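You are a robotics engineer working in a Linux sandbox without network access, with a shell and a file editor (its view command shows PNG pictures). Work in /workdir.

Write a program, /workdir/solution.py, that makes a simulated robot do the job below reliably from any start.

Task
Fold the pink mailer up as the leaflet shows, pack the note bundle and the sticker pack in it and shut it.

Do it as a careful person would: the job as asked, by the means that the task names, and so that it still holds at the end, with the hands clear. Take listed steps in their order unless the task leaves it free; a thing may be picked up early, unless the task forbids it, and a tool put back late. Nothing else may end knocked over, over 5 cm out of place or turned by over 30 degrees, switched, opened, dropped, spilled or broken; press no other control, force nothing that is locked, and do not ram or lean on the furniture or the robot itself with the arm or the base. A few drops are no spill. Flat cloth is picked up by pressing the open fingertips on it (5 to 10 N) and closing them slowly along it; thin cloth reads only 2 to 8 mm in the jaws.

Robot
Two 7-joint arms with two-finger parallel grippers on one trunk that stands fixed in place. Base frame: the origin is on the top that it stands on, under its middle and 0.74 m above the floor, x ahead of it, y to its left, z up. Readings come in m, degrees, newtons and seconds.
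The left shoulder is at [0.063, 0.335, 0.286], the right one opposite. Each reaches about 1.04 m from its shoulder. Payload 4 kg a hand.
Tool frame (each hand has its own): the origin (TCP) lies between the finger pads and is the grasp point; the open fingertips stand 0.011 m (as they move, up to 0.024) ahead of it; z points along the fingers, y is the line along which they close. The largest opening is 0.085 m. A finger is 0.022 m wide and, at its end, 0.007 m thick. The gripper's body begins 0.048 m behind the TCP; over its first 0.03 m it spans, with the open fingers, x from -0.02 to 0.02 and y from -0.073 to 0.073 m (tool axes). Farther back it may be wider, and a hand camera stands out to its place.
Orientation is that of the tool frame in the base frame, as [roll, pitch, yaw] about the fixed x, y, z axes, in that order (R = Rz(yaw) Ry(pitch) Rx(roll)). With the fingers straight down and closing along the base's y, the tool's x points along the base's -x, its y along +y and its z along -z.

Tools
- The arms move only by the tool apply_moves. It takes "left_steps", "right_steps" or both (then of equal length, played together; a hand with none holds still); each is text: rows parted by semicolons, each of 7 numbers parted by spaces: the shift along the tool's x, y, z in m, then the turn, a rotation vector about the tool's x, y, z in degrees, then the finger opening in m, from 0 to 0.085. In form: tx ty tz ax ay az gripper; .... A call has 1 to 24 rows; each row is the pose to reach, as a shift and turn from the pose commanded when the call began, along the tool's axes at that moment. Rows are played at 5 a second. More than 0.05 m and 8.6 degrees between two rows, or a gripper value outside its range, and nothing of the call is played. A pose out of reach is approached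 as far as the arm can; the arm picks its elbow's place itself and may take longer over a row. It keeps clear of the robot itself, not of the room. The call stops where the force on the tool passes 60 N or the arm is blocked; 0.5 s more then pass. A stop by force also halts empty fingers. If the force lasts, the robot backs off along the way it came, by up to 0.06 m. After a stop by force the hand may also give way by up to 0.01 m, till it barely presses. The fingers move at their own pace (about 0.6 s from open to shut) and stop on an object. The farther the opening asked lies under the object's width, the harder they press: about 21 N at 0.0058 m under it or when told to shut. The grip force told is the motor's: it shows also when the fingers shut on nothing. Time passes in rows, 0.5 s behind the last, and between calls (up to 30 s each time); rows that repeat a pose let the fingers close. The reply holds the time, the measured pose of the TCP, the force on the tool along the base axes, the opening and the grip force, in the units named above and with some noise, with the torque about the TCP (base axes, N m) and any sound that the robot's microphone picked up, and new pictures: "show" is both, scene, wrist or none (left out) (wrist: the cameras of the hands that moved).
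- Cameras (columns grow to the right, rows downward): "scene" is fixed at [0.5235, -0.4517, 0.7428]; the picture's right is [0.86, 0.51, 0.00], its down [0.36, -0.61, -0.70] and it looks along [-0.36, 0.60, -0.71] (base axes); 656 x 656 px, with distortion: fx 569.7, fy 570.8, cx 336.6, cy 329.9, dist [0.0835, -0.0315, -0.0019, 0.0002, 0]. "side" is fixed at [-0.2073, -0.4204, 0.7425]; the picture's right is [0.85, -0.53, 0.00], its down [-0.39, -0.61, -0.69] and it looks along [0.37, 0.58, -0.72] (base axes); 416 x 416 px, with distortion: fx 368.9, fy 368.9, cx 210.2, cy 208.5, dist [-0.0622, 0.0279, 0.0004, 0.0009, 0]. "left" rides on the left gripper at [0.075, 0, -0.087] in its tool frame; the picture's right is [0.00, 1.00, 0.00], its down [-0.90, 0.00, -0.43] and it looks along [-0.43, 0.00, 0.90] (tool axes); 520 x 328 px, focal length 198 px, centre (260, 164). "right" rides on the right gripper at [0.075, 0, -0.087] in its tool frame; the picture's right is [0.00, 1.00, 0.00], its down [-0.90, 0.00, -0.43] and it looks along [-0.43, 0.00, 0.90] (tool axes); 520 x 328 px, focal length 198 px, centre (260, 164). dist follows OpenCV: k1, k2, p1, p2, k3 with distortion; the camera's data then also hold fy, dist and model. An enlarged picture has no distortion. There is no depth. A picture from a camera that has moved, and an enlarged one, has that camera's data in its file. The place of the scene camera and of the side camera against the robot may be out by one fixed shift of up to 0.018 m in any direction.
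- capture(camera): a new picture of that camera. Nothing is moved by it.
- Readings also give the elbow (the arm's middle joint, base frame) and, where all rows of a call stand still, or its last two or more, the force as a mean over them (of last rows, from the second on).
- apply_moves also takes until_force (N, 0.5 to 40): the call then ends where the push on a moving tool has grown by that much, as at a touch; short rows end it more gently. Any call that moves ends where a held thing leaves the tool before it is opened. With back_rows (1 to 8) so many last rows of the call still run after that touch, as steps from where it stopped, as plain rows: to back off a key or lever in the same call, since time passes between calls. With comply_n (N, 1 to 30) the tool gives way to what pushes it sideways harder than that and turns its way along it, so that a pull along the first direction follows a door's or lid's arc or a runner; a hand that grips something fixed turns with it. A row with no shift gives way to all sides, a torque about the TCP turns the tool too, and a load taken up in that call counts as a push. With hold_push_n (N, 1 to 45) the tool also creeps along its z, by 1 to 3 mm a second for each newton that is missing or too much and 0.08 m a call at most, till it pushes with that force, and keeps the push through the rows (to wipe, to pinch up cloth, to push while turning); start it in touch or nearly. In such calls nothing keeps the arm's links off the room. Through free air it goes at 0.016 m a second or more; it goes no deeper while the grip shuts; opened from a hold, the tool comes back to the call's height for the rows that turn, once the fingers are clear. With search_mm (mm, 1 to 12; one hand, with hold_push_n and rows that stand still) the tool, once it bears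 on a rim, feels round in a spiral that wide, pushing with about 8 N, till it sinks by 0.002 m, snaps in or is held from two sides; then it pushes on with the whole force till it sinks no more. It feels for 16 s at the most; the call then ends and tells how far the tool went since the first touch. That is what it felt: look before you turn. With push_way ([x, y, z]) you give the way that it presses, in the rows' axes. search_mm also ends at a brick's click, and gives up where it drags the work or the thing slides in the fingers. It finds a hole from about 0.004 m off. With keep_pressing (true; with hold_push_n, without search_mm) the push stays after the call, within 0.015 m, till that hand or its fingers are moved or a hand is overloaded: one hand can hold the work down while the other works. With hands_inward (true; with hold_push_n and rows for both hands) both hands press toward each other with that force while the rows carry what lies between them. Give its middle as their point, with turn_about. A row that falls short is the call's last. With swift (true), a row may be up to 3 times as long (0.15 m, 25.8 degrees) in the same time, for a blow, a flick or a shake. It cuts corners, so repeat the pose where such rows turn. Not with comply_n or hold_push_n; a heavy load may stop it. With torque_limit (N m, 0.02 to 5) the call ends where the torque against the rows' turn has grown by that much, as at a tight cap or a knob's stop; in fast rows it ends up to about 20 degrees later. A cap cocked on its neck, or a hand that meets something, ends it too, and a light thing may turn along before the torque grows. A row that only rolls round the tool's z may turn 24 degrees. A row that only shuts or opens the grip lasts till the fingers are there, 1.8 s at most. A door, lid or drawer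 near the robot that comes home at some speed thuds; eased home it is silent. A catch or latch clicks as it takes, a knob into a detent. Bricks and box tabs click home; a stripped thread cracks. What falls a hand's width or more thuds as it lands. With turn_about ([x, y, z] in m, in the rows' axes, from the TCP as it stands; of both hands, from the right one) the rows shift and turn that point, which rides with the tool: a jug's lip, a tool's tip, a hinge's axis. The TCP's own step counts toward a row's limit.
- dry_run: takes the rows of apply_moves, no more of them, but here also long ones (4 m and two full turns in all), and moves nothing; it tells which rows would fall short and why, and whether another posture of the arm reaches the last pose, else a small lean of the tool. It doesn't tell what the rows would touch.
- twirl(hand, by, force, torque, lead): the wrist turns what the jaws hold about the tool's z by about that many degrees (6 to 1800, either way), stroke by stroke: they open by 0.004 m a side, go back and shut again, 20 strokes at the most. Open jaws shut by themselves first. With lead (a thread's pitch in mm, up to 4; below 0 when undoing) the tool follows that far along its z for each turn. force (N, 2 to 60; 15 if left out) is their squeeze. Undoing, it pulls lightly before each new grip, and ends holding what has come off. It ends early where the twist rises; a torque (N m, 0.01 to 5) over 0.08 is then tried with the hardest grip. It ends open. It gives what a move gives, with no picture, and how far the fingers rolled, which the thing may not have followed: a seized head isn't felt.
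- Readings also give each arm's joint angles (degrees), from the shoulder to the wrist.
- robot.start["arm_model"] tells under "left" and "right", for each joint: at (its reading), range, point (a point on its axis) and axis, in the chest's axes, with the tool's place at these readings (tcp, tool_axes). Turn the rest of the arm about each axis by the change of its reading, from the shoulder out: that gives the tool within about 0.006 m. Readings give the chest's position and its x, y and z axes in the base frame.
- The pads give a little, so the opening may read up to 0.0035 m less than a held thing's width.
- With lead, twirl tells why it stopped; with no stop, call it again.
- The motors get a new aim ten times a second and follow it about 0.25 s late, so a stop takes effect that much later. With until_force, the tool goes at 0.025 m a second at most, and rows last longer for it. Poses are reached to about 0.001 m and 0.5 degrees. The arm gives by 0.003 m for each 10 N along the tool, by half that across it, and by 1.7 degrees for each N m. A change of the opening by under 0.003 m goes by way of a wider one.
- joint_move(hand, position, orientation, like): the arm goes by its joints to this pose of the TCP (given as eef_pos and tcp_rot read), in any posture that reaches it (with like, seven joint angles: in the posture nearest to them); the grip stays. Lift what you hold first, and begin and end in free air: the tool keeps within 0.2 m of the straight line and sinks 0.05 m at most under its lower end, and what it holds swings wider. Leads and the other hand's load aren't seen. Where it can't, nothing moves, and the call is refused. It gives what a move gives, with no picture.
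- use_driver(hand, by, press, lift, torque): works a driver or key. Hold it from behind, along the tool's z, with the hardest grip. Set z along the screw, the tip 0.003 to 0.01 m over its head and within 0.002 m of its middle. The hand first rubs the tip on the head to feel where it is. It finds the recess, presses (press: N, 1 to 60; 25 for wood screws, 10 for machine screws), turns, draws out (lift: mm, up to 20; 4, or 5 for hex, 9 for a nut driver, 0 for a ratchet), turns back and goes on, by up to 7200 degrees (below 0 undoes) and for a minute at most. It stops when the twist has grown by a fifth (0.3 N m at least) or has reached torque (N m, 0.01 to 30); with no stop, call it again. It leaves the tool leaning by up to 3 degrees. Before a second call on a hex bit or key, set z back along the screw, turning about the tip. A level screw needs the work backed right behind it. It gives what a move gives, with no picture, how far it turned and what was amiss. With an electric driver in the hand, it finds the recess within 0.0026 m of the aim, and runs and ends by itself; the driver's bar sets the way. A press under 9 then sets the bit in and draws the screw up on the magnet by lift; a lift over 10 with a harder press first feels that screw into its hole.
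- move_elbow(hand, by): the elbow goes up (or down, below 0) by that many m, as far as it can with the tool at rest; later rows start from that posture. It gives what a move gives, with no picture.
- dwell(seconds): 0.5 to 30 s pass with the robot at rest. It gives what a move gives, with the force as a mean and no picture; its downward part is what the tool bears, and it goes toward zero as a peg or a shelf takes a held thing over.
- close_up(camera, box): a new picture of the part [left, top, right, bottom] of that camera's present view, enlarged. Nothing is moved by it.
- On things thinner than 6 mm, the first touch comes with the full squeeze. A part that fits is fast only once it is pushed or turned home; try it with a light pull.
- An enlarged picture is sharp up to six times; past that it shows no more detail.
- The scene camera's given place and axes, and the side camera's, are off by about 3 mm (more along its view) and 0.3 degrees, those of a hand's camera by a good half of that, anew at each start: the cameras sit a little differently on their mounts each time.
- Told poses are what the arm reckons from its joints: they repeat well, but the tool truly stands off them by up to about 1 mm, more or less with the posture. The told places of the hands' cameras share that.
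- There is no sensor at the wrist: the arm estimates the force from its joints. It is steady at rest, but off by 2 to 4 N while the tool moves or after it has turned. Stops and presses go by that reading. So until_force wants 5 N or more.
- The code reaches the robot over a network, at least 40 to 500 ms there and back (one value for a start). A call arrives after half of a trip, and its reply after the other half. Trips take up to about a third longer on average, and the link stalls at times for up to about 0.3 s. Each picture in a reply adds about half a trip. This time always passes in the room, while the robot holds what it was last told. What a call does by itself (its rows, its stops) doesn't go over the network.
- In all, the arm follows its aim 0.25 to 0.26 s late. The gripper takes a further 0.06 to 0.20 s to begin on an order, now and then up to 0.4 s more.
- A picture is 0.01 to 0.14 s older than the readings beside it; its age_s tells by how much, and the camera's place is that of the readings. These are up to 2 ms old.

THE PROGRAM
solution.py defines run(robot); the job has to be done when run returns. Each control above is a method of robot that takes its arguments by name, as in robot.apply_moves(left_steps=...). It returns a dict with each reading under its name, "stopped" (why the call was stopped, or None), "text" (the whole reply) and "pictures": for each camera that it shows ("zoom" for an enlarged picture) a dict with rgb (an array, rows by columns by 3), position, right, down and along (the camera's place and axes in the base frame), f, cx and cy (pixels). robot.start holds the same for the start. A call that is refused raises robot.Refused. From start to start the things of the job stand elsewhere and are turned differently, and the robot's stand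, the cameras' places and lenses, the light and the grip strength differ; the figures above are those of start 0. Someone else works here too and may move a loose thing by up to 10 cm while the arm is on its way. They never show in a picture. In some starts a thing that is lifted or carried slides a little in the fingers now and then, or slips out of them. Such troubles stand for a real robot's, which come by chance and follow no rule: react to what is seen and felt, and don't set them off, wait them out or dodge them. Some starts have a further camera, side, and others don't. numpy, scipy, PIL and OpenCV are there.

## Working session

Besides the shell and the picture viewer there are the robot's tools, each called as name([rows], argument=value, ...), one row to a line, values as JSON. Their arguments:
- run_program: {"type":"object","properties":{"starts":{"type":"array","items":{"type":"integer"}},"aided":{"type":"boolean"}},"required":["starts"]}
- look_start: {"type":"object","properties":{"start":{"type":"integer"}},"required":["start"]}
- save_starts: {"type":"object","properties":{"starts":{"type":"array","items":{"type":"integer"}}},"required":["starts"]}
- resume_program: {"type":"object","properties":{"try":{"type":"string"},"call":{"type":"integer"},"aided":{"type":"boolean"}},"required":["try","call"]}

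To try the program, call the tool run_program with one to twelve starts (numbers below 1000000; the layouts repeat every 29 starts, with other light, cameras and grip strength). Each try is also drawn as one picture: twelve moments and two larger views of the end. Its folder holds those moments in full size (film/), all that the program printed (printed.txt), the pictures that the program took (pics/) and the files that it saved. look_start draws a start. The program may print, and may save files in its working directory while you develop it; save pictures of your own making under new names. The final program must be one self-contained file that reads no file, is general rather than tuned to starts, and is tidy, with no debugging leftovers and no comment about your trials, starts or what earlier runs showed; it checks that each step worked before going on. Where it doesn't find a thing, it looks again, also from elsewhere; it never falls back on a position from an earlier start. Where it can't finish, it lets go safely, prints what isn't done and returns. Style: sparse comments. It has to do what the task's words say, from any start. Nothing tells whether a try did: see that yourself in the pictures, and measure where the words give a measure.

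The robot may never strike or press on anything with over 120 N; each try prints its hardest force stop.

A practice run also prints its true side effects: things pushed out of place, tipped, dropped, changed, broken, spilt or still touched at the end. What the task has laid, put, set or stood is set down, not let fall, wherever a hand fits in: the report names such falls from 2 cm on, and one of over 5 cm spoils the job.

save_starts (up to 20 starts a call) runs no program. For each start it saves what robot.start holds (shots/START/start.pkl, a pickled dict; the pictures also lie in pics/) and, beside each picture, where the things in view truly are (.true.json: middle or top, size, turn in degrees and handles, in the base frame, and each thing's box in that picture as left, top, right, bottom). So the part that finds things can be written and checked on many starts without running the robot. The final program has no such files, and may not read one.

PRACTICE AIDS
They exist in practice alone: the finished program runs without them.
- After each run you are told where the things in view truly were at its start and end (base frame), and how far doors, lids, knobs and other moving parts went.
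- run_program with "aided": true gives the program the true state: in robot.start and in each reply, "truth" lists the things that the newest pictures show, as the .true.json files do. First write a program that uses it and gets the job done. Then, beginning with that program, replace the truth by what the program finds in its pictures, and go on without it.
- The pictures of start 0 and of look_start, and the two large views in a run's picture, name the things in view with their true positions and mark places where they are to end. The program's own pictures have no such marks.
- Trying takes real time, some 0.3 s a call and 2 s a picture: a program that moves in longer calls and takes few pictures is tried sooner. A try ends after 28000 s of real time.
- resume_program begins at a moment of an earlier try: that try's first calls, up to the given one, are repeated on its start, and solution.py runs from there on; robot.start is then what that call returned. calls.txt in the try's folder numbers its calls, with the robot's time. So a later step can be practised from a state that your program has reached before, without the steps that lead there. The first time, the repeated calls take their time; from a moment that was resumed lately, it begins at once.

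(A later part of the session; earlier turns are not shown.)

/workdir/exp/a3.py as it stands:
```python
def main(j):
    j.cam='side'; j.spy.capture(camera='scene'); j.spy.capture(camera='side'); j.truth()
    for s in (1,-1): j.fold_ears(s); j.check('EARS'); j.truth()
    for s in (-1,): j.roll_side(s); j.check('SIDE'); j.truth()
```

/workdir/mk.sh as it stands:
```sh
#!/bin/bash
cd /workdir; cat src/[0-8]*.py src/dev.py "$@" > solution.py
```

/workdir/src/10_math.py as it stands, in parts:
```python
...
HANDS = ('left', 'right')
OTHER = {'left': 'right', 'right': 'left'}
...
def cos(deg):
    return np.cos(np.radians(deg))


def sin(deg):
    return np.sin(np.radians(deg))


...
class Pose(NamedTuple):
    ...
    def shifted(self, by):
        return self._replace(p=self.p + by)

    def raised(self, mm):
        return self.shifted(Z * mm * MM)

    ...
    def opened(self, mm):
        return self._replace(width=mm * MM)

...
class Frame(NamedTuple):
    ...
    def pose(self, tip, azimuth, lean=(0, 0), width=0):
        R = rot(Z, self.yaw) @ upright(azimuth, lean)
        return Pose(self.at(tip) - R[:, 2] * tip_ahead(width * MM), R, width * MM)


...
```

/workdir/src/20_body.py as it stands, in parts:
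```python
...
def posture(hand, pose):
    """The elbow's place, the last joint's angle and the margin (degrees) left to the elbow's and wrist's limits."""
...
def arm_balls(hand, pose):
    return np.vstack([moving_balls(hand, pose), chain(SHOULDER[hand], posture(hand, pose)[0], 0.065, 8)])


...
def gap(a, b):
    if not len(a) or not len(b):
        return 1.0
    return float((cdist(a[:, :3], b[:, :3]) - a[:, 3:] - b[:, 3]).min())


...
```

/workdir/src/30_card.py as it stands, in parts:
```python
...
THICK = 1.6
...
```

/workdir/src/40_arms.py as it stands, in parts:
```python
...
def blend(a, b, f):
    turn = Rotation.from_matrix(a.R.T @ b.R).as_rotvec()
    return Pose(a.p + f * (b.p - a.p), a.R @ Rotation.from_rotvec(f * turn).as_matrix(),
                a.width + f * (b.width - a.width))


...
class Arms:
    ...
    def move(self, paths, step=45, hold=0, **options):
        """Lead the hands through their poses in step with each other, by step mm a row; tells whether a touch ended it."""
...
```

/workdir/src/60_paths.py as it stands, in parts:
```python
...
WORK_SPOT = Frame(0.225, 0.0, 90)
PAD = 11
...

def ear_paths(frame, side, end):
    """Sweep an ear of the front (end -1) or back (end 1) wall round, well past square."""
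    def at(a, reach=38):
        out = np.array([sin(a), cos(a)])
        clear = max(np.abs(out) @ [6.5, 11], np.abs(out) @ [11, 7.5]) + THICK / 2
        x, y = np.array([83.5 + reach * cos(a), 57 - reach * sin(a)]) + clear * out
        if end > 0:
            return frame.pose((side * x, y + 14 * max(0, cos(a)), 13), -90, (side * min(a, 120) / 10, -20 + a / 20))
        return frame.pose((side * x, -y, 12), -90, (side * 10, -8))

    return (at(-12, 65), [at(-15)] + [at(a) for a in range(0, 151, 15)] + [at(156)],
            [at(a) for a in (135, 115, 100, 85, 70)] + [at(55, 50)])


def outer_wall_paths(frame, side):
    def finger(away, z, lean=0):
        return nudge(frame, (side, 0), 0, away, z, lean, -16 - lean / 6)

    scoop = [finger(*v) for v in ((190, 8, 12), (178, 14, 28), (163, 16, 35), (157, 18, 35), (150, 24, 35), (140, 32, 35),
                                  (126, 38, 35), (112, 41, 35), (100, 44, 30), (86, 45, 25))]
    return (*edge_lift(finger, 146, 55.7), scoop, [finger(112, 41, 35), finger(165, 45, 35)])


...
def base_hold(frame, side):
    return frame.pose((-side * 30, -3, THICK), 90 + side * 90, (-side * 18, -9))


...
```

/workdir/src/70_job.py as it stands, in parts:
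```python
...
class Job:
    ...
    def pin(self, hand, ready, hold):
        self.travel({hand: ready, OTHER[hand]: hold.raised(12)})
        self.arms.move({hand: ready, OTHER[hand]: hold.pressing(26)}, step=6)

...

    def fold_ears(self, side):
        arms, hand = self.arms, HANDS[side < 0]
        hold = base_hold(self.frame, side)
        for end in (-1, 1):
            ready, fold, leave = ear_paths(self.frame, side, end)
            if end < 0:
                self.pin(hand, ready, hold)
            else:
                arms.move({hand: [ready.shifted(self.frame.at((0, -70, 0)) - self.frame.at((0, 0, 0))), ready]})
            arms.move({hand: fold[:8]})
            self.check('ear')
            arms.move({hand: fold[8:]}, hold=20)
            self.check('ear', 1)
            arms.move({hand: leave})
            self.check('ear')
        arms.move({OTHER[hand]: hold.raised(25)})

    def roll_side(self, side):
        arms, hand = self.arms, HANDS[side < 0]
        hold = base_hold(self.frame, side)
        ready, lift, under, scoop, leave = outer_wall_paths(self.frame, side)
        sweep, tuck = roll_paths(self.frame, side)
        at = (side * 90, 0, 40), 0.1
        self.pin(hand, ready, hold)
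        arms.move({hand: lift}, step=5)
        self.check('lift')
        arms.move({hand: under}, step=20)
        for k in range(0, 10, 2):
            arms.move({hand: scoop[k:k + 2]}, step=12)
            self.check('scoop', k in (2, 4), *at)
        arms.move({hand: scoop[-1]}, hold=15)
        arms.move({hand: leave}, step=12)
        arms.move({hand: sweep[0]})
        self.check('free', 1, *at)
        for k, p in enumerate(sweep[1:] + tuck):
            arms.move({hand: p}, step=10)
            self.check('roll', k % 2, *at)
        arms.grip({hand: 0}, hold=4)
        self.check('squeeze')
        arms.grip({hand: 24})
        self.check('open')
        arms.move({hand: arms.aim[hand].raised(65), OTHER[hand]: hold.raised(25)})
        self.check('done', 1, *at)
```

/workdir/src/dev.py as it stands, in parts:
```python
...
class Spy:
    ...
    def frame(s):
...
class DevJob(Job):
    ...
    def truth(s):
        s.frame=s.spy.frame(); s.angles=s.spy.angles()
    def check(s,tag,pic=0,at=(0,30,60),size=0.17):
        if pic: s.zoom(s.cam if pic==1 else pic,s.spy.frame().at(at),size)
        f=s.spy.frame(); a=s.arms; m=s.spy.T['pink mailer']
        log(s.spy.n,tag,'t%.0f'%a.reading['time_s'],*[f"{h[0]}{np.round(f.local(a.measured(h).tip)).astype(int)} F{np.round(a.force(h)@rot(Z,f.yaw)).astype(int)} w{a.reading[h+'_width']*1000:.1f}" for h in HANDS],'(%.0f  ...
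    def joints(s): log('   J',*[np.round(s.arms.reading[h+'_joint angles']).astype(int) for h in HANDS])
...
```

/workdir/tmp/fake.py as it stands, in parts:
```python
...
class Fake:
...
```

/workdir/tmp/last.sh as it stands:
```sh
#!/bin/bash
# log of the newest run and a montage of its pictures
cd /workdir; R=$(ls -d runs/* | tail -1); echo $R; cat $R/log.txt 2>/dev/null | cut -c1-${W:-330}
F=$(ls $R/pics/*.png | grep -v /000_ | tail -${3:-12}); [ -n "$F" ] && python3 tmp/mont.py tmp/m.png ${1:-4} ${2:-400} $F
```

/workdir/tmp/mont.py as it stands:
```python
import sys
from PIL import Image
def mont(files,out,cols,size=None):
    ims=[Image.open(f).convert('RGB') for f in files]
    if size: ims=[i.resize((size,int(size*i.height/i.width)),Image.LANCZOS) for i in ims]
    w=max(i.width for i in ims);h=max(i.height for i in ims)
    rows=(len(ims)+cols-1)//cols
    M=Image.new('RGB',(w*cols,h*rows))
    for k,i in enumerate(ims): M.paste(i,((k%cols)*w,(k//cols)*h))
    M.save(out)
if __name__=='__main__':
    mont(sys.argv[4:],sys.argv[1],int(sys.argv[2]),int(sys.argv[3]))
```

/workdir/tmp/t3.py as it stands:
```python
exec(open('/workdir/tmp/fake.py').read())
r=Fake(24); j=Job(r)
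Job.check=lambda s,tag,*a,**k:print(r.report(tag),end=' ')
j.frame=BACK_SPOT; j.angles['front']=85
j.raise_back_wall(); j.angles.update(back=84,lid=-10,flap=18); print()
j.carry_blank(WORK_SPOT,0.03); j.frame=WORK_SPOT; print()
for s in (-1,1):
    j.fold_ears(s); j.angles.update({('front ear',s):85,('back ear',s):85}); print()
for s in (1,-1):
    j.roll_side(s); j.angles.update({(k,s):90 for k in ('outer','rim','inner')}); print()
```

resume_program(try="015_start24", call=45, aided=true)

```text
start 24: the program ran to its end; ended at 85 s after 4 calls; force stops 0; side effects: wj mailer is still touched; wj mailer right back ear is still touched; picture: runs/017_start24/film.png
truly, at the start (base frame, m): pink mailer middle [0.201, -0.034, 0.001], turned 87.0 degrees; note bundle middle [0.236, -0.314, 0.009], turned 73.0 degrees; pink mailer inside top [0.197, -0.034, 0.002], turned 87.0 degrees; sticker pack middle [0.2, 0.343, 0.009], turned -81.0 degrees; pink mailer right front ear middle [0.289, 0.07, 0.001], turned to -0.0 degrees (shut 90.0, open 0.0); pink mailer front wall middle [0.285, -0.038, 0.001], turned to 0.0 degrees (shut 90.0, open 0.0); pink mailer right inner wall middle [0.21, 0.141, 0.001], turned to 0.0 degrees (shut 90.0, open 0.0); pink mailer right wall top middle [0.208, 0.111, 0.001], turned to 0.0 degrees (shut 90.0, open 0.0); pink mailer right outer wall middle [0.207, 0.08, 0.001], turned to -0.0 degrees (shut 90.0, open 0.0); pink mailer left front ear middle [0.279, -0.146, 0.001], turned to -0.0 degrees (shut 90.0, open 0.0); pink mailer left inner wall middle [0.193, -0.21, 0.001], turned to 0.0 degrees (shut 90.0, open 0.0); pink mailer left wall top middle [0.194, -0.179, 0.001], turned to 0.0 degrees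 (shut 90.0, open 0.0); pink mailer left outer wall middle [0.196, -0.149, 0.001], turned to -0.0 degrees (shut 90.0, open 0.0); pink mailer right back ear middle [0.124, 0.078, 0.001], turned to 0.0 degrees (shut 90.0, open 0.0); pink mailer back wall middle [0.117, -0.03, 0.001], turned to -0.0 degrees (shut 90.0, open 0.0)
truly, at the end (base frame, m): pink mailer middle [0.168, -0.018, 0.001], turned -58.0 degrees; note bundle middle [0.236, -0.314, 0.009], turned 73.0 degrees; pink mailer inside top [0.171, -0.016, 0.002], turned -58.0 degrees; sticker pack middle [0.216, 0.356, 0.009], turned -57.0 degrees; pink mailer right back ear middle [0.291, -0.068, 0.017], turned to -2.9 degrees (shut 90.0, open 0.0); pink mailer back wall middle [0.234, 0.024, 0.019], turned to 40.1 degrees (shut 90.0, open 0.0); pink mailer left back ear middle [0.175, 0.115, 0.018], turned to -0.9 degrees (shut 90.0, open 0.0); pink mailer right wall top middle [0.245, -0.141, 0.001], turned to 0.0 degrees (shut 90.0, open 0.0); pink mailer left outer wall middle [0.107, 0.079, 0.001], turned to 0.2 degrees (shut 90.0, open 0.0); pink mailer right inner wall middle [0.261, -0.166, 0.001], turned to 0.0 degrees (shut 90.0, open 0.0); pink mailer right outer wall middle [0.229, -0.115, 0.001], turned to 0.1 degrees (shut 90.0, open 0.0); pink mailer right lid wing middle [0.352, -0.018, 0.046], turned to 0.1 degrees (shut 90.0, open 0.0); pink mailer left wall top middle [0.09, 0.105, 0.001], turned to -0.0 degrees (shut 90.0, open 0.0); pink mailer front wall middle [0.116, -0.05, 0.029], turned to 80.3 degrees (shut 90.0, open 0.0); pink mailer left front ear middle [0.059, 0.041, 0.028], turned to -0.7 degrees (shut 90.0, open 0.0); pink mailer lid middle [0.298, 0.064, 0.046], turned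 to -31.7 degrees (shut 90.0, open 0.0)
truly, parts that move: pink mailer right front ear turns from 90 (shut) to 0 (open) degrees: -0 at the start, -0.7 to -0 on the way, -0.7 at the end; pink mailer front wall turns from 90 (shut) to 0 (open) degrees: 0 at the start, 0 to 81.1 on the way, 80.3 at the end; pink mailer right inner wall turns from 90 (shut) to 0 (open) degrees: 0 at the start, 0 to 0 on the way, 0 at the end; pink mailer right wall top turns from 90 (shut) to 0 (open) degrees: 0 at the start, 0 to 0 on the way, 0 at the end; pink mailer right outer wall turns from 90 (shut) to 0 (open) degrees: -0 at the start, -0 to 0.1 on the way, 0.1 at the end; pink mailer left front ear turns from 90 (shut) to 0 (open) degrees: -0 at the start, -0.7 to -0 on the way, -0.7 at the end; pink mailer left inner wall turns from 90 (shut) to 0 (open) degrees: 0 at the start, 0 to 0 on the way, 0 at the end; pink mailer left wall top turns from 90 (shut) to 0 (open) degrees: 0 at the start, 0 to 0 on the way, -0 at the end
```

```bash
cd /workdir && cat runs/017_start24/log.txt; cat runs/017_start24/calls.txt | tail -8; tail -3 runs/015_start24/calls.txt
```

```text
   try: main(DevJob(robot))
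         ~~~~^^^^^^^^^^^^^^^
  File "solution.py", line 714, in main
    for s in (1,-1): j.fold_ears(s); j.check('EARS'); j.truth()
                     ~~~~~~~~~~~^^^
  File "solution.py", line 620, in fold_ears
    self.pin(hand, ready, hold)
    ~~~~~~~~^^^^^^^^^^^^^^^^^^^
  File "solution.py", line 596, in pin
    self.travel({hand: ready, OTHER[hand]: hold.raised(12)})
    ~~~~~~~~~~~^^^^^^^^^^^^^^^^^^^^^^^^^^^^^^^^^^^^^^^^^^^^^
  File "solution.py", line 707, in travel
    super().travel(goals,*a,**k); s.joints()
    ~~~~~~~~~~~~~~^^^^^^^^^^^^^^
  File "solution.py", line 541, in travel
    self.arms.travel(goals, self.obstacles(), 0.035)
    ~~~~~~~~~~~~~~~~^^^^^^^^^^^^^^^^^^^^^^^^^^^^^^^^
  File "solution.py", line 431, in travel
    raise Trouble('the %s hand fell short of its place' % hand)
<run_path>.Trouble: the right hand fell short of its place

42 71.6 s apply_moves
43 71.8 s close_up
44 72.8 s apply_moves
45 73.7 s apply_moves
46 73.9 s capture
47 74.2 s capture
48 81.3 s apply_moves
49 84.4 s apply_moves
59 105.2 s apply_moves
60 111.0 s apply_moves
61 111.2 s close_up
```

resume_program(try="015_start24", call=61, aided=true)

```text
start 24: the program ran to its end; ended at 131 s after 12 calls; force stops 1, the hardest at 60 N; side effects: wj mailer is still touched; picture: runs/018_start24/film.png
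truly, at the start (base frame, m): pink mailer middle [0.201, -0.034, 0.001], turned 87.0 degrees; note bundle middle [0.236, -0.314, 0.009], turned 73.0 degrees; pink mailer inside top [0.197, -0.034, 0.002], turned 87.0 degrees; sticker pack middle [0.2, 0.343, 0.009], turned -81.0 degrees; pink mailer right front ear middle [0.289, 0.07, 0.001], turned to -0.0 degrees (shut 90.0, open 0.0); pink mailer front wall middle [0.285, -0.038, 0.001], turned to 0.0 degrees (shut 90.0, open 0.0); pink mailer right inner wall middle [0.21, 0.141, 0.001], turned to 0.0 degrees (shut 90.0, open 0.0); pink mailer right wall top middle [0.208, 0.111, 0.001], turned to 0.0 degrees (shut 90.0, open 0.0); pink mailer right outer wall middle [0.207, 0.08, 0.001], turned to -0.0 degrees (shut 90.0, open 0.0); pink mailer left front ear middle [0.279, -0.146, 0.001], turned to -0.0 degrees (shut 90.0, open 0.0); pink mailer left inner wall middle [0.193, -0.21, 0.001], turned to 0.0 degrees (shut 90.0, open 0.0); pink mailer left wall top middle [0.194, -0.179, 0.001], turned to 0.0 degrees (shut 90.0, open 0.0); pink mailer left outer wall middle [0.196, -0.149, 0.001], turned to -0.0 degrees (shut 90.0, open 0.0); pink mailer right back ear middle [0.124, 0.078, 0.001], turned to 0.0 degrees (shut 90.0, open 0.0); pink mailer back wall middle [0.117, -0.03, 0.001], turned to -0.0 degrees (shut 90.0, open 0.0)
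truly, at the end (base frame, m): pink mailer middle [0.225, -0.014, 0.001], turned 98.0 degrees; note bundle middle [0.236, -0.314, 0.009], turned 73.0 degrees; pink mailer inside top [0.221, -0.015, 0.002], turned 98.0 degrees; sticker pack middle [0.216, 0.356, 0.009], turned -57.0 degrees; pink mailer right back ear middle [0.142, 0.083, 0.025], turned to 0.9 degrees (shut 90.0, open 0.0); pink mailer front wall middle [0.287, -0.005, 0.028], turned to 77.2 degrees (shut 90.0, open 0.0); pink mailer right wall top middle [0.205, 0.13, 0.002], turned to -0.1 degrees (shut 90.0, open 0.0); pink mailer right inner wall middle [0.201, 0.16, 0.002], turned to -0.1 degrees (shut 90.0, open 0.0); pink mailer back wall middle [0.155, -0.024, 0.026], turned to 60.0 degrees (shut 90.0, open 0.0); pink mailer right outer wall middle [0.209, 0.099, 0.001], turned to 0.5 degrees (shut 90.0, open 0.0); pink mailer left outer wall middle [0.241, -0.127, 0.001], turned to 0.5 degrees (shut 90.0, open 0.0); pink mailer right lid wing middle [0.08, 0.066, 0.08], turned to 0.1 degrees (shut 90.0, open 0.0); pink mailer left front ear middle [0.301, -0.112, 0.027], turned to -0.7 degrees (shut 90.0, open 0.0); pink mailer left back ear middle [0.171, -0.131, 0.024], turned to -0.7 degrees (shut 90.0, open 0.0); pink mailer right front ear middle [0.251, 0.074, 0.033], turned to 89.0 degrees (shut 90.0, open 0.0); pink mailer left wall top middle [0.245, -0.158, 0.002], turned to -0.1 degrees (shut 90.0, open 0.0)
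truly, parts that move: pink mailer right front ear turns from 90 (shut) to 0 (open) degrees: -0 at the start, -0.7 to 153.3 on the way, 89 at the end; pink mailer front wall turns from 90 (shut) to 0 (open) degrees: 0 at the start, 0 to 90 on the way, 77.2 at the end; pink mailer right inner wall turns from 90 (shut) to 0 (open) degrees: 0 at the start, -0.1 to 0 on the way, -0.1 at the end; pink mailer right wall top turns from 90 (shut) to 0 (open) degrees: 0 at the start, -0.1 to 0 on the way, -0.1 at the end; pink mailer right outer wall turns from 90 (shut) to 0 (open) degrees: -0 at the start, -0 to 0.5 on the way, 0.5 at the end; pink mailer left front ear turns from 90 (shut) to 0 (open) degrees: -0 at the start, -0.7 to -0 on the way, -0.7 at the end; pink mailer left inner wall turns from 90 (shut) to 0 (open) degrees: 0 at the start, 0 to 0 on the way, -0 at the end; pink mailer left wall top turns from 90 (shut) to 0 (open) degrees: 0 at the start, -0.1 to 0 on the way, -0.1 at the end
```

```bash
cd /workdir && W=230 tmp/last.sh 5 380 15
```

```text
runs/018_start24
   J [ 18  34  -7 130 -23  22  -3] [  21   38  -28  134  -23    6 -111]
5 ear t119 l[ 95 -18  13] F[-1  1  1] w0.0 r[-29  -3   4] F[-5  1 29] w0.0 (226 -1 90.0 z1 t0) fe+=92 front=84 back=68
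9 ear t126 l[ 54 -29  12] F[-2  0  1] w0.0 r[-29  -3   4] F[-5  1 29] w0.0 (226 -0 90.0 z1 t0) fe+=153 front=78 back=68
10 ear t128 l[124 -24  12] F[-2  0  2] w0.0 r[-29  -4   4] F[-4  1 29] w0.0 (226 -0 90.0 z1 t0) fe+=89 front=77 back=68
   >> 12 ['stops so far: 1, the hardest at 60 N', 'stopped in row 3 (right hand): the force on the tool passed its limit at 60 N (the readings are from after the stop); the commanded pose is now the measured one']
Traceback (most recent call last):
  File "solution.py", line 710, in run
    try: main(DevJob(robot))
         ~~~~^^^^^^^^^^^^^^^
  File "solution.py", line 714, in main
    for s in (1,-1): j.fold_ears(s); j.check('EARS'); j.truth()
                     ~~~~~~~~~~~^^^
  File "solution.py", line 623, in fold_ears
    arms.move({hand: fold[:8]})
    ~~~~~~~~~^^^^^^^^^^^^^^^^^^
  File "solution.py", line 370, in move
    raise Trouble('a move was stopped: %s' % stop)
<run_path>.Trouble: a move was stopped: stopped in row 3 (right hand): the force on the tool passed its limit at 60 N (the readings are from after the stop); the commanded pose is now the measured one
```

View /workdir/runs/018_start24/film.png

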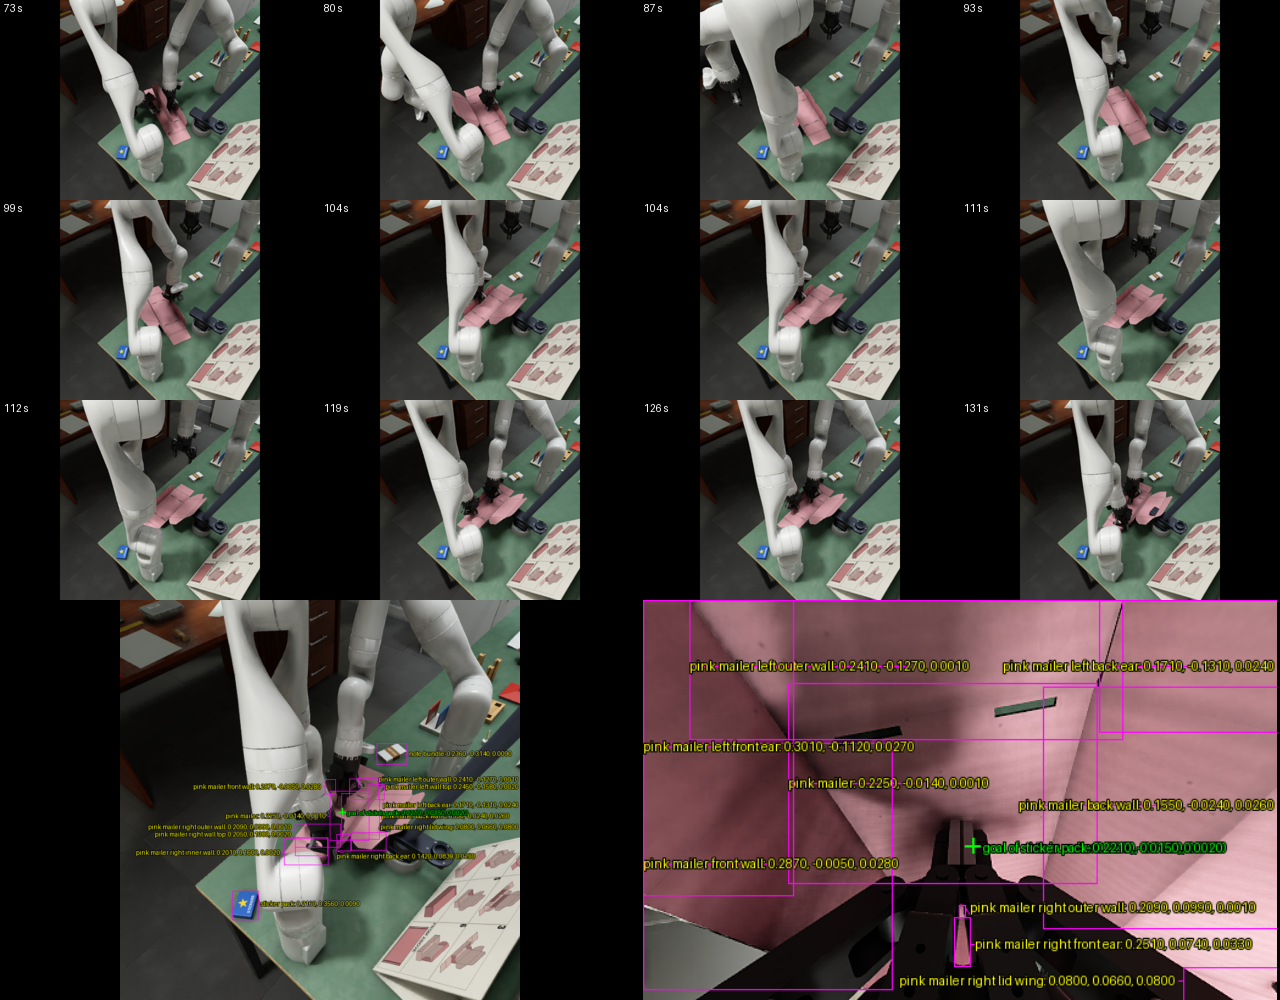

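```bash
cd /workdir && python3 - <<'E'
s=open('src/60_paths.py').read()
a=s.index('def ear_paths'); b=s.index('def outer_wall_paths')
s=s[:a]+'''def ear_paths(frame, side, end):
    """Sweep an ear of the front (end -1) or back (end 1) wall round, well past square, with the finger behind it."""
    def finger(x, y, lean, width):
        y -= (width / 2 + 3.3) * cos(lean)
        z = 5.7 + (width / 2 + 6.5) * abs(sin(lean))
        return frame.pose((side * x, end * y, z), 90 - side * 90, (side * 11, -end * lean), width)

    def at(a, reach=38):
        clear = PAD * abs(sin(a)) + max(3.3 * cos(a), -7.5 * cos(a)) + THICK / 2
        x, y = 83.5 + reach * cos(a) + clear * sin(a), 57 - reach * sin(a) + clear * cos(a)
        if end < 0:
            return finger(x, y + 8 * max(0, cos(a)), a / 12 - 8, 0)
        return finger(x, y + 10 * max(0, cos(a)), 23 - a / 25, 45 * np.clip((115 - a) / 25, 0, 1))

    fold = [at(a) for a in (0, 20, 40, 60, 75, 90, 100, 108, 115, 130, 145, 155, 161)]
    release = [at(a).opened(0) for a in (150, 135, 120)] + [finger(x, 23, 18 * (end > 0), 0) for x in (84, 92, 100, 125)]
    if end < 0:
        return finger(131, 88, -8, 0), fold, release
    return finger(160, 92, 27, 45), [finger(131, 94, 24, 45)] + fold, release


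'''+s[b:]
s=s.replace("frame.pose((-side * 30, -3, THICK), 90 + side * 90, (-side * 18, -9))","frame.pose((-side * 48, -3, THICK), 90 + side * 90, (-side * 10, -9))")
open('src/60_paths.py','w').write(s)
s=open('src/70_job.py').read()
s=s.replace("arms.move({hand: [ready.shifted(self.frame.at((0, -70, 0)) - self.frame.at((0, 0, 0))), ready]})","arms.move({hand: [ready.shifted(self.frame.at((0, -65, 0)) - self.frame.at((0, 0, 0))), ready]})")
s=s.replace("""            arms.move({hand: fold[:8]})
            self.check('ear')
            arms.move({hand: fold[8:]}, hold=20)""","""            arms.move({hand: fold[:1]}, step=15)
            self.check('ear', end > 0)
            arms.move({hand: fold[1:7]}, step=15)
            self.check('ear', end > 0)
            arms.move({hand: fold[7:]}, hold=20)""")
open('src/70_job.py','w').write(s)
E
python3 tmp/t3.py | cut -c1-700; ./mk.sh exp/a3.py
```

```text
lift t14 m7 j85 f89 h151 s32 | over t30 m7 j84 f134 h48 s49 | lid t34 m7 j47 f158 h43 s0 | 
grip t50 m7 j131 f60 h53 s77 | carried t54 m15 j126 f74 h164 s0 | 
ear t64 m5 j100 f108 h69 s0 | ear t66 m-4 j74 f124 h63 s0 | ear t72 m-8 j26 f112 h25 s0 | ear t74 m-7 j42 f112 h31 s0 | ear t77 m2 j81 f85 h107 s0 | ear t79 m5 j86 f105 h70 s0 | ear t86 m12 j86 f90 h26 s0 | ear t88 m7 j86 f99 h30 s0 | 
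ear t94 m5 j110 f108 h67 s0 | ear t96 m-4 j74 f124 h63 s0 | ear t102 m-8 j26 f112 h25 s0 | ear t104 m-7 j42 f112 h31 s0 | ear t107 m2 j81 f85 h107 s0 | ear t109 m5 j86 f105 h70 s0 | ear t116 m12 j86 f90 h26 s0 | ear t118 m7 j86 f99 h30 s0 | 
lift t126 m5 j106 f108 h99 s0 | scoop t129 m5 j104 f107 h157 s0 | scoop t131 m6 j31 f109 h190 s0 | scoop t132 m6 j31 f117 h170 s0 | scoop t134 m6 j33 f119 h141 s0 | scoop t135 m6 j55 f128 h104 s0 | free t144 m6 j63 f102 h104 s0 | roll t146 m7 j64 f118 h117 s0 | roll t147 m7 j63 f144 h90 s0 | roll t148 m8 j63 f153 h78 s0 | roll t150 m8 j56 f149 h60 s0 | roll t151 m8 j41 f147 h44 s0 | roll t152 m10 j22 f146 h34 s0 | roll t153 m13 j8 f135 h23 s0 | roll t154 m13 j12 f131 h21 s0 | roll t154 m12 j18 f128 h20 s0 | roll t155 m13 j25 f126 h21 s0 | roll t156 m13 j31 f124 h22 s0 | roll t157 m14 j37 f122 h24 s0 | roll t158 m13 j36 f123 h29 s0 | squeeze t160 m13 j36 f123 h29 s0 | open t161 m13 j36 f123 h
lift t171 m5 j110 f108 h27 s0 | scoop t174 m5 j104 f107 h157 s0 | scoop t175 m6 j31 f109 h190 s0 | scoop t177 m6 j31 f117 h170 s0 | scoop t178 m6 j33 f119 h141 s0 | scoop t180 m6 j55 f128 h104 s0 | free t189 m6 j63 f102 h104 s0 | roll t191 m7 j64 f118 h117 s0 | roll t192 m8 j63 f144 h90 s0 | roll t193 m8 j63 f153 h78 s0 | roll t194 m8 j56 f149 h60 s0 | roll t195 m8 j41 f147 h44 s0 | roll t196 m10 j22 f146 h34 s0 | roll t197 m13 j8 f135 h23 s0 | roll t198 m13 j12 f131 h21 s0 | roll t199 m12 j18 f128 h20 s0 | roll t200 m13 j25 f126 h21 s0 | roll t201 m13 j31 f124 h22 s0 | roll t202 m14 j37 f122 h24 s0 | roll t203 m13 j36 f123 h29 s0 | squeeze t204 m13 j36 f123 h29 s0 | open t206 m13 j36 f123 h
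```

```bash
cd /workdir && cat > tmp/t4.py <<'E'
exec(open('/workdir/tmp/fake.py').read())
f=WORK_SPOT
hb=arm_balls('right',base_hold(f,1)); print('holder',posture('right',base_hold(f,1))[1:])
for lean in ((-10,-9),(-10,0),(-5,-9),(-10,-16),(-14,-20),(-6,-3),(-10,8)):
    q=f.pose((-48,-3,1.6),180,lean); print(lean,np.round(posture('right',q)[1:]))
for x,y in ((131,-85),(121,-60),(112,-30),(95,-16),(72,-16),(54,-31)):
    print(x,y)
    for lx in (0,5,11,18):
        print('   ',lx,[ '%d/%d/%d'%(posture('left',q)[2],posture('left',q)[1],1e3*gap(arm_balls('left',q),hb)) for q in [f.pose((x,y,6),0,(lx,ly)) for ly in (-20,-12,-6,0,5)]])
print(Fake(24).start['arm_model']['left'])
E
python3 tmp/t4.py
```

```text
holder (-90.13760911932265, np.float64(6.499273415027069))
(-10, -9) [-90.   6.]
(-10, 0) [-69.  -6.]
(-5, -9) [-112.   10.]
(-10, -16) [-92.  16.]
(-14, -20) [-81.  18.]
(-6, -3) [-116.    1.]
(-10, 8) [45. -4.]
131 -85
    0 ['31/-107/118', '21/-111/108', '13/-117/101', '5/-128/95', '-1/-149/91']
    5 ['28/-98/127', '18/-100/117', '9/-101/111', '0/-105/105', '-7/-115/100']
    11 ['25/-86/137', '16/-83/128', '7/-77/122', '0/-60/117', '-4/-8/112']
    18 ['23/-72/150', '15/-62/141', '9/-48/136', '3/-20/131', '0/11/127']
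121 -60
    0 ['27/-108/95', '19/-113/86', '11/-119/81', '3/-132/76', '-2/-158/73']
    5 ['25/-98/104', '16/-100/96', '7/-102/90', '-1/-106/86', '-9/-125/83']
    11 ['22/-86/115', '14/-82/107', '5/-74/103', '-2/-49/99', '-3/8/96']
    18 ['19/-70/128', '11/-59/121', '6/-41/117', '0/-9/113', '-4/19/111']
112 -30
    0 ['24/-109/72', '16/-114/66', '9/-122/63', '1/-138/61', '-3/-169/61']
    5 ['21/-98/81', '13/-100/76', '4/-102/73', '-4/-106/72', '-11/145/71']
    11 ['17/-84/93', '10/-79/88', '3/-68/86', '-3/-31/85', '-3/20/84']
    18 ['14/-66/108', '7/-52/103', '1/-30/101', '-3/2/100', '-8/25/100']
95 -16
    0 ['23/-110/51', '16/-117/46', '9/-125/44', '2/-142/44', '-2/-172/45']
    5 ['20/-100/60', '12/-102/56', '4/-106/55', '-4/-113/55', '-10/165/56']
    11 ['17/-85/73', '10/-80/69', '2/-69/68', '-3/-31/68', '-2/20/69']
    18 ['13/-66/87', '6/-51/84', '1/-28/83', '-3/3/83', '-8/23/84']
72 -16
    0 ['26/-113/30', '18/-120/24', '11/-129/21', '4/-144/21', '0/-169/23']
    5 ['23/-103/39', '14/-106/34', '6/-111/32', '-2/-123/32', '-8/-167/33']
    11 ['19/-88/51', '11/-85/46', '2/-77/45', '-4/-49/45', '-4/14/46']
    18 ['15/-69/65', '8/-56/61', '3/-35/60', '-1/-3/60', '-5/19/61']
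54 -31
    0 ['30/-115/26', '21/-122/14', '14/-130/8', '7/-144/4', '3/-164/3']
    5 ['27/-105/33', '16/-110/23', '8/-115/17', '0/-127/14', '-5/-156/13']
    11 ['23/-92/43', '13/-90/34', '4/-87/30', '-3/-73/27', '-7/-5/26']
    18 ['19/-74/56', '12/-63/48', '6/-46/45', '2/-15/42', '0/13/42']
{'at': [6.82, 24.31, -32.21, 90.79, 13.62, 68.83, 138.31], 'range': [[-175.0, 175.0], [-126.0, 126.0], [-175.0, 175.0], [2.0, 145.0], [-175.0, 175.0], [-117.0, 117.0], [-175.0, 175.0]], 'point': [[0.06, 0.33, -0.1283], [0.0606, 0.3353, 0.0], [0.1474, 0.3314, 0.1918], [0.2297, 0.3161, 0.3849], [0.3712, 0.1819, 0.3111], [0.4449, 0.1161, 0.2728], [0.4448, 0.1159, 0.1054]], 'axis': [[0.0, 0.0, -1.0], [0.1187, 0.9929, 0.0], [0.4088, -0.0489, 0.9113], [0.5827, 0.7825, -0.2194], [0.6967, -0.62, -0.3609], [0.6649, 0.747, 0.0001], [0.0004, -0.0002, -1.0]], 'slides': [False, False, False, False, False, False, False], 'tcp': [0.4449, 0.1159, -0.0367], 'tool_axes': [[-1.0, -0.0004, -0.0004], [-0.0004, 1.0, -0.0002], [0.0004, -0.0002, -1.0]]}
```

```bash
cd /workdir && python3 - <<'E'
s=open('src/60_paths.py').read()
a=s.index('def ear_paths'); b=s.index('def outer_wall_paths')
s=s[:a]+'''def beside_ear(angle, clear):
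    """The place of a fingertip that stands so far off the outside of an ear folded to this angle."""
    return 83.5 + 38 * cos(angle) + clear * sin(angle), 57 - 38 * sin(angle) + clear * cos(angle)


def front_ear_paths(frame, side):
    def finger(x, y):
        return frame.pose((side * x, -y, 10), -90, (side * 8, -11))

    def at(a):
        return finger(*beside_ear(a, max(np.abs([sin(a), cos(a)]) @ [[6.5, 11], [11, 7.5]]) + THICK / 2 - 6 * min(0, cos(a))))

    return (finger(125, 82), [at(a) for a in (*range(0, 151, 15), 158)],
            [at(a) for a in (148, 135, 120, 108, 96, 85, 70)] + [finger(130, 25)])


def back_ear_paths(frame, side):
    """The lid's wing is in the way of the hand here, so one of the open fingers hooks the ear forward."""
    def finger(x, y, lean, width=0):
        tip = (side * x, y - (width / 2 + 3.3) * cos(lean), 5.7 + (width / 2 + 6.5) * sin(lean))
        return frame.pose(tip, 90 - side * 90, (side * 11, -lean), width)

    def at(a, width=45):
        x, y = beside_ear(a, PAD * abs(sin(a)) + max(3.3 * cos(a), -7.5 * cos(a)) + THICK / 2)
        return finger(x, y + 10 * max(0, cos(a)), 23 - a / 25, width * np.clip((115 - a) / 25, 0, 1))

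    fold = [at(a) for a in (0, 20, 40, 60, 75, 90, 100, 108, 115, 130, 145, 155, 160)]
    return ([finger(150, 25, 22, 45), finger(160, 92, 27, 45), finger(131, 94, 24, 45)], fold,
            [at(a, 0) for a in (150, 135, 120)] + [finger(x, 23, 18) for x in (84, 92, 100, 125)])


'''+s[b:]
open('src/60_paths.py','w').write(s)
s=open('src/70_job.py').read()
a=s.index('    def fold_ears'); b=s.index('    def roll_side')
s=s[:a]+'''    def fold_ears(self, side):
        arms, hand = self.arms, HANDS[side < 0]
        hold = base_hold(self.frame, side)
        ready, fold, leave = front_ear_paths(self.frame, side)
        self.pin(hand, ready, hold)
        arms.move({hand: fold}, hold=20)
        self.check('ear')
        arms.move({hand: leave})
        self.check('ear')
        hook, fold, leave = back_ear_paths(self.frame, side)
        arms.move({hand: hook}, step=20)
        self.check('hook', 1); self.joints()
        arms.move({hand: fold[:6]}, step=15)
        self.check('ear', 1)
        arms.move({hand: fold[6:]}, step=15, hold=20)
        self.check('ear', 1)
        arms.move({hand: leave})
        self.check('ear')
        arms.move({OTHER[hand]: hold.raised(25)})

'''+s[b:]
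open('src/70_job.py','w').write(s)
E
python3 tmp/t3.py | cut -c1-300; ./mk.sh exp/a3.py
```

```text
lift t14 m7 j85 f89 h151 s32 | over t30 m7 j84 f134 h48 s49 | lid t34 m7 j47 f158 h43 s0 | 
grip t50 m7 j131 f60 h53 s77 | carried t54 m15 j126 f74 h164 s0 | 
ear t70 m5 j100 f108 h18 s0 | ear t73 m9 j10 f144 h22 s0 | hook t77 m4 j79 f85 h91 s0 | Traceback (most recent call last):
  File "/workdir/tmp/t3.py", line 8, in <module>
    j.fold_ears(s); j.angles.update({('front ear',s):85,('back ear',s):85}); print()
    ~~~~~~~~~~~^^^
  File "/workdir/src/70_job.py", line 97, in fold_ears
    self.check('hook', 1); self.joints()
                           ^^^^^^^^^^^
AttributeError: 'Job' object has no attribute 'joints'
```

resume_program(try="015_start24", call=61, aided=true)

```text
start 24: the program ran to its end; ended at 169 s after 27 calls; force stops 1, the hardest at 68 N; side effects: wj mailer right back ear is still touched; wj mailer left back ear is still touched; wj mailer right side is still touched; wj mailer right dust is still touched; wj mailer left dust is still touched; picture: runs/019_start24/film.png
truly, at the start (base frame, m): pink mailer middle [0.201, -0.034, 0.001], turned 87.0 degrees; note bundle middle [0.236, -0.314, 0.009], turned 73.0 degrees; pink mailer inside top [0.197, -0.034, 0.002], turned 87.0 degrees; sticker pack middle [0.2, 0.343, 0.009], turned -81.0 degrees; pink mailer right front ear middle [0.289, 0.07, 0.001], turned to -0.0 degrees (shut 90.0, open 0.0); pink mailer front wall middle [0.285, -0.038, 0.001], turned to 0.0 degrees (shut 90.0, open 0.0); pink mailer right inner wall middle [0.21, 0.141, 0.001], turned to 0.0 degrees (shut 90.0, open 0.0); pink mailer right wall top middle [0.208, 0.111, 0.001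], turned to 0.0 degrees (shut 90.0, open 0.0); pink mailer right outer wall middle [0.207, 0.08, 0.001], turned to -0.0 degrees (shut 90.0, open 0.0); pink mailer left front ear middle [0.279, -0.146, 0.001], turned to -0.0 degrees (shut 90.0, open 0.0); pink mailer left inner wall middle [0.193, -0.21, 0.001], turned to 0.0 degrees (shut 90.0, open 0.0); pink mailer left wall top middle [0.194, -0.179, 0.001], turned to 0.0 degrees (shut 90.0, open 0.0); pink mailer left outer wall middle [0.196, -0.149, 0.001], turned to -0.0 degrees (shut 90.0, open 0.0); pink mailer right back ear middle [0.124, 0.078, 0.001], turned to 0.0 degrees (shut 90.0, open 0.0); pink mailer back wall middle [0.117, -0.03, 0.001], turned to -0.0 degrees (shut 90.0, open 0.0)
truly, at the end (base frame, m): pink mailer middle [0.304, -0.011, 0.009], turned 87.0 degrees; note bundle middle [0.236, -0.314, 0.009], turned 73.0 degrees; pink mailer inside top [0.3, -0.01, 0.01], turned 87.0 degrees; sticker pack middle [0.216, 0.356, 0.009], turned -57.0 degrees; pink mailer right back ear middle [0.262, 0.101, 0.028], turned to 4.5 degrees (shut 90.0, open 0.0); pink mailer left back ear middle [0.227, -0.076, 0.043], turned to -117.4 degrees (shut 90.0, open 0.0); pink mailer right outer wall middle [0.311, 0.103, 0.002], turned to 0.8 degrees (shut 90.0, open 0.0); pink mailer right wall top middle [0.313, 0.134, 0.001], turned to 2.6 degrees (shut 90.0, open 0.0); pink mailer left lid wing middle [0.211, -0.078, 0.112], turned to -85.8 degrees (shut 90.0, open 0.0); pink mailer right lid wing middle [0.222, 0.085, 0.102], turned to -70.3 degrees (shut 90.0, open 0.0); pink mailer left outer wall middle [0.297, -0.125, 0.015], turned to -0.9 degrees (shut 90.0, open 0.0); pink mailer back wall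 middle [0.254, -0.006, 0.037], turned to 100.4 degrees (shut 90.0, open 0.0); pink mailer right front ear middle [0.354, 0.08, 0.037], turned to 70.0 degrees (shut 90.0, open 0.0); pink mailer right inner wall middle [0.315, 0.164, 0.002], turned to 1.3 degrees (shut 90.0, open 0.0); pink mailer left wall top middle [0.295, -0.156, 0.016], turned to 1.0 degrees (shut 90.0, open 0.0); pink mailer left inner wall middle [0.294, -0.186, 0.019], turned to 1.0 degrees (shut 90.0, open 0.0)
truly, parts that move: pink mailer right front ear turns from 90 (shut) to 0 (open) degrees: -0 at the start, -0.7 to 148.7 on the way, 70 at the end; pink mailer front wall turns from 90 (shut) to 0 (open) degrees: 0 at the start, 0 to 81.1 on the way, 68.2 at the end; pink mailer right inner wall turns from 90 (shut) to 0 (open) degrees: 0 at the start, 0 to 1.3 on the way, 1.3 at the end; pink mailer right wall top turns from 90 (shut) to 0 (open) degrees: 0 at the start, 0 to 5 on the way, 2.6 at the end; pink mailer right outer wall turns from 90 (shut) to 0 (open) degrees: -0 at the start, -6.9 to 2 on the way, 0.8 at the end; pink mailer left front ear turns from 90 (shut) to 0 (open) degrees: -0 at the start, -0.7 to -0 on the way, -0.6 at the end; pink mailer left inner wall turns from 90 (shut) to 0 (open) degrees: 0 at the start, 0 to 1.1 on the way, 1 at the end; pink mailer left wall top turns from 90 (shut) to 0 (open) degrees: 0 at the start, 0 to 1.3 on the way, 1 at the end
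```

```bash
cd /workdir && W=230 tmp/last.sh 5 380 15
```

```text
runs/019_start24
   J [ 26  35  -1 125 -24  29  -5] [  32   34  -19  130  -11   16 -127]
6 ear t125 l[ 55 -25  11] F[-1  0  0] w0.0 r[-47  -4   3] F[-3  1 25] w0.0 (226 -1 90.0 z1 t0) fe+=149 front=76 back=68
7 ear t127 l[130 -25  10] F[-3  0  0] w0.0 r[-47  -4   3] F[-3  1 25] w0.0 (226 -1 90.0 z1 t0) fe+=69 front=67 back=68
10 hook t131 l[130  71  18] F[-1  1 -1] w44.8 r[-47  -4   3] F[-3  1 25] w0.0 (226 -1 90.0 z1 t0) front=67 back=68 fe+=69
   J [ 41  36  13 141 -56  35 -64] [  31   36  -19  131  -11   13 -126]
12 ear t134 l[107  23  17] F[14  8  5] w46.4 r[-45  -1   4] F[-12  -7  28] w0.0 (237 -8 83.3 z4 t2) be+=19 o+=-7 r+=5 fe+=69 back=113 o-=2 front=67 w+=-32
15 ear t141 l[93 53 12] F[25  1 19] w2.0 r[-20  13   3] F[-14  -3  26] w0.0 (244 -35 86.0 z1 t0) be+=-3 back=107 w+=-63 front=68 fe+=70 lid=-44
16 ear t144 l[95 55 11] F[-22  -7   3] w2.0 r[-53   8   3] F[10  2 23] w0.0 (248 10 79.7 z1 t0) be+=-8 back=107 w+=-61 front=68 fe+=70
17 EARS t145 l[95 55 11] F[-3 -1  6] w2.0 r[-69   4  27] F[-1  2  1] w0.0 (245 18 80.0 z1 t0) be+=-8 w+=-62 back=108 fe+=70
   J [ 52  34  16 128 -47  31 -75] [  1  41 -35 126  22  23 -60]
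21 ear t158 l[101  54  10] F[ 2  4 42] w2.0 r[-2 34 10] F[ 0  0 -1] w0.0 (294 -44 80.7 z3 t1) be+=2 back=100 r+=2 w+=-54 lid=-34 fe+=70 front=68
22 ear t161 l[101  54   9] F[ 1  3 39] w2.0 r[-76  33  10] F[ 2 -1  0] w0.0 (292 -44 80.2 z3 t2) r+=2 w+=-54 back=99 fe+=70
24 hook t165 l[101  55   9] F[ 5  6 37] w2.8 r[-92 119  19] F[-23  -4   1] w44.8 (285 -46 75.8 z4 t2) be-=-97 o+=2 w-=-78 r+=4 w+=-56 fe+=70 back=97 lid=-38
   J [ 50  35  14 129 -48  29 -72] [   8   42  -32  142  -26   12 -112]
26 ear t167 l[100  55   6] F[ 29 -13  36] w6.8 r[-66 110  15] F[-43   8   2] w45.6 (331 -16 95.5 z4 t2) be-=-127 o+=2 w-=-114 r+=4 w+=-51 back=99 fe+=70 lid=-40
   >> 27 ['stops so far: 1, the hardest at 68 N', 'stopped in row 4 (right hand): the force on the tool passed its limit at 68 N (the readings are from after the stop); the commanded pose is now the measured one']
Traceback (most recent call last):
  File "solution.py", line 730, in run
    try: main(DevJob(robot))
         ~~~~^^^^^^^^^^^^^^^
  File "solution.py", line 734, in main
    for s in (1,-1): j.fold_ears(s); j.check('EARS'); j.truth()
                     ~~~~~~~~~~~^^^
  File "solution.py", line 645, in fold_ears
    arms.move({hand: fold[6:]}, step=15, hold=20)
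    ~~~~~~~~~^^^^^^^^^^^^^^^^^^^^^^^^^^^^^^^^^^^^
  File "solution.py", line 370, in move
    raise Trouble('a move was stopped: %s' % stop)
<run_path>.Trouble: a move was stopped: stopped in row 4 (right hand): the force on the tool passed its limit at 68 N (the readings are from after the stop); the commanded pose is now the measured one
```

View /workdir/tmp/m.png

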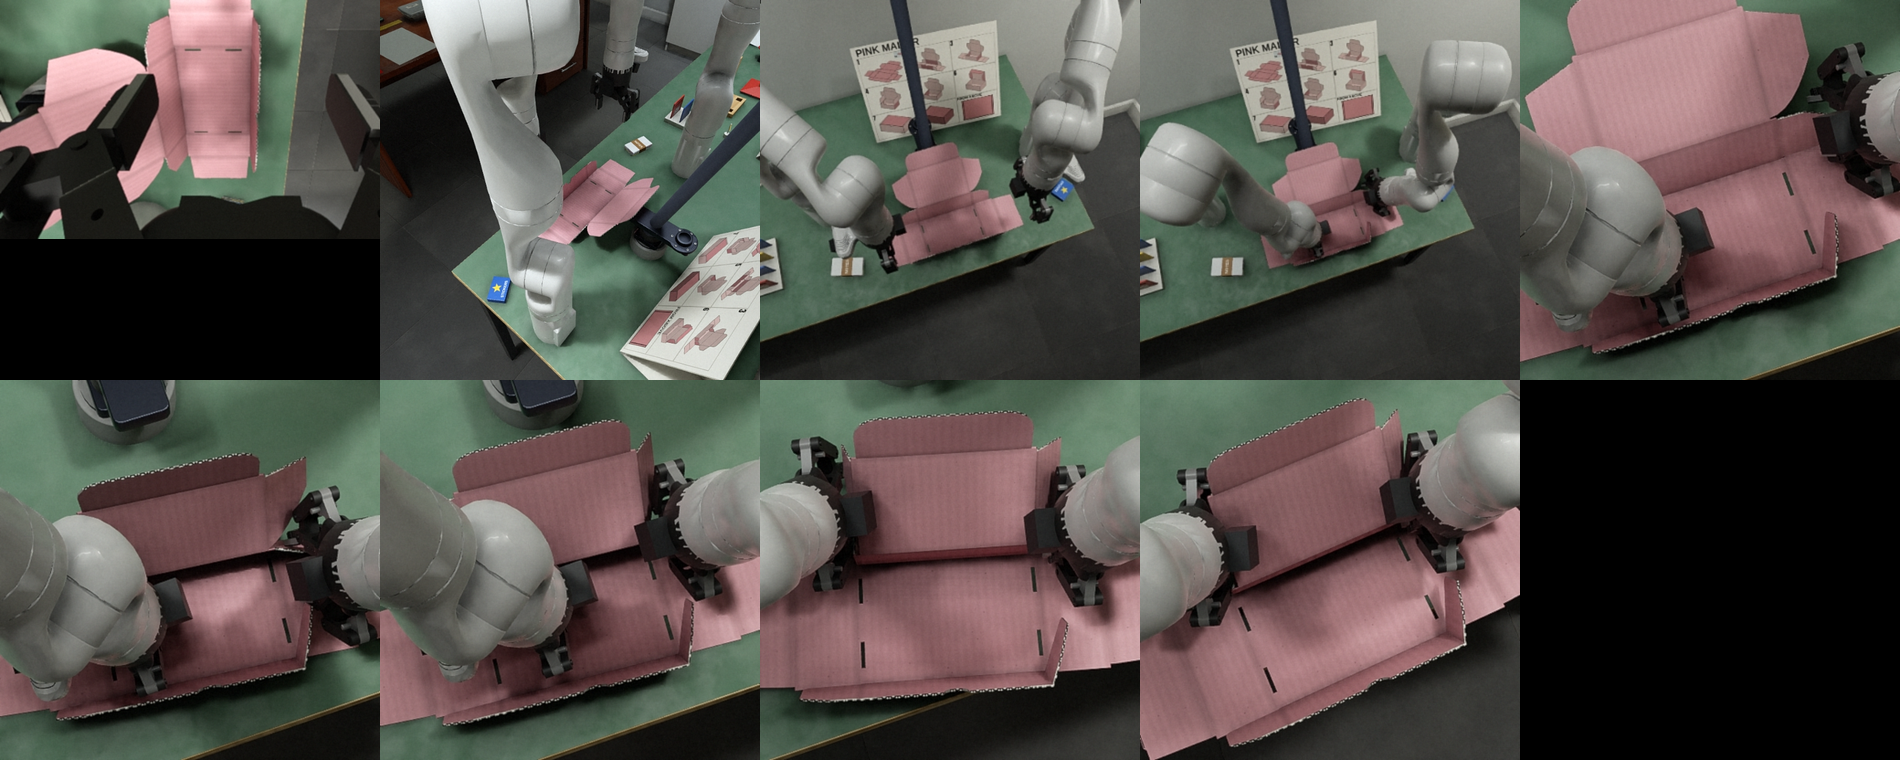

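```bash
cd /workdir && cat > exp/a4.py <<'E'
def main(j):
    j.cam='side'; j.spy.capture(camera='scene'); j.spy.capture(camera='side'); j.truth()
    arms=j.arms
    hook, fold, leave = back_ear_paths(j.frame, 1)
    way=[arms.aim['left']]+fold[:5]
    for k,(a,b) in enumerate(zip(way,way[1:])):
        for f in (1/3,2/3,1):
            arms.move({'left':blend(a,b,f)},step=15,hold=2); j.check('h%d'%k,f==1,(110,50,30),0.07)
            if f==1: j.spy.capture(camera='left')
E
./mk.sh exp/a4.py; sed -i 's/^Job.check=/Job.joints=lambda s:0\nJob.check=/' tmp/t3.py; sed -n 68,74p runs/019_start24/calls.txt
```

```text
68 127.0 s apply_moves
69 131.3 s apply_moves
70 131.6 s capture
71 131.9 s close_up
72 134.1 s apply_moves
73 134.3 s close_up
74 139.9 s apply_moves
```

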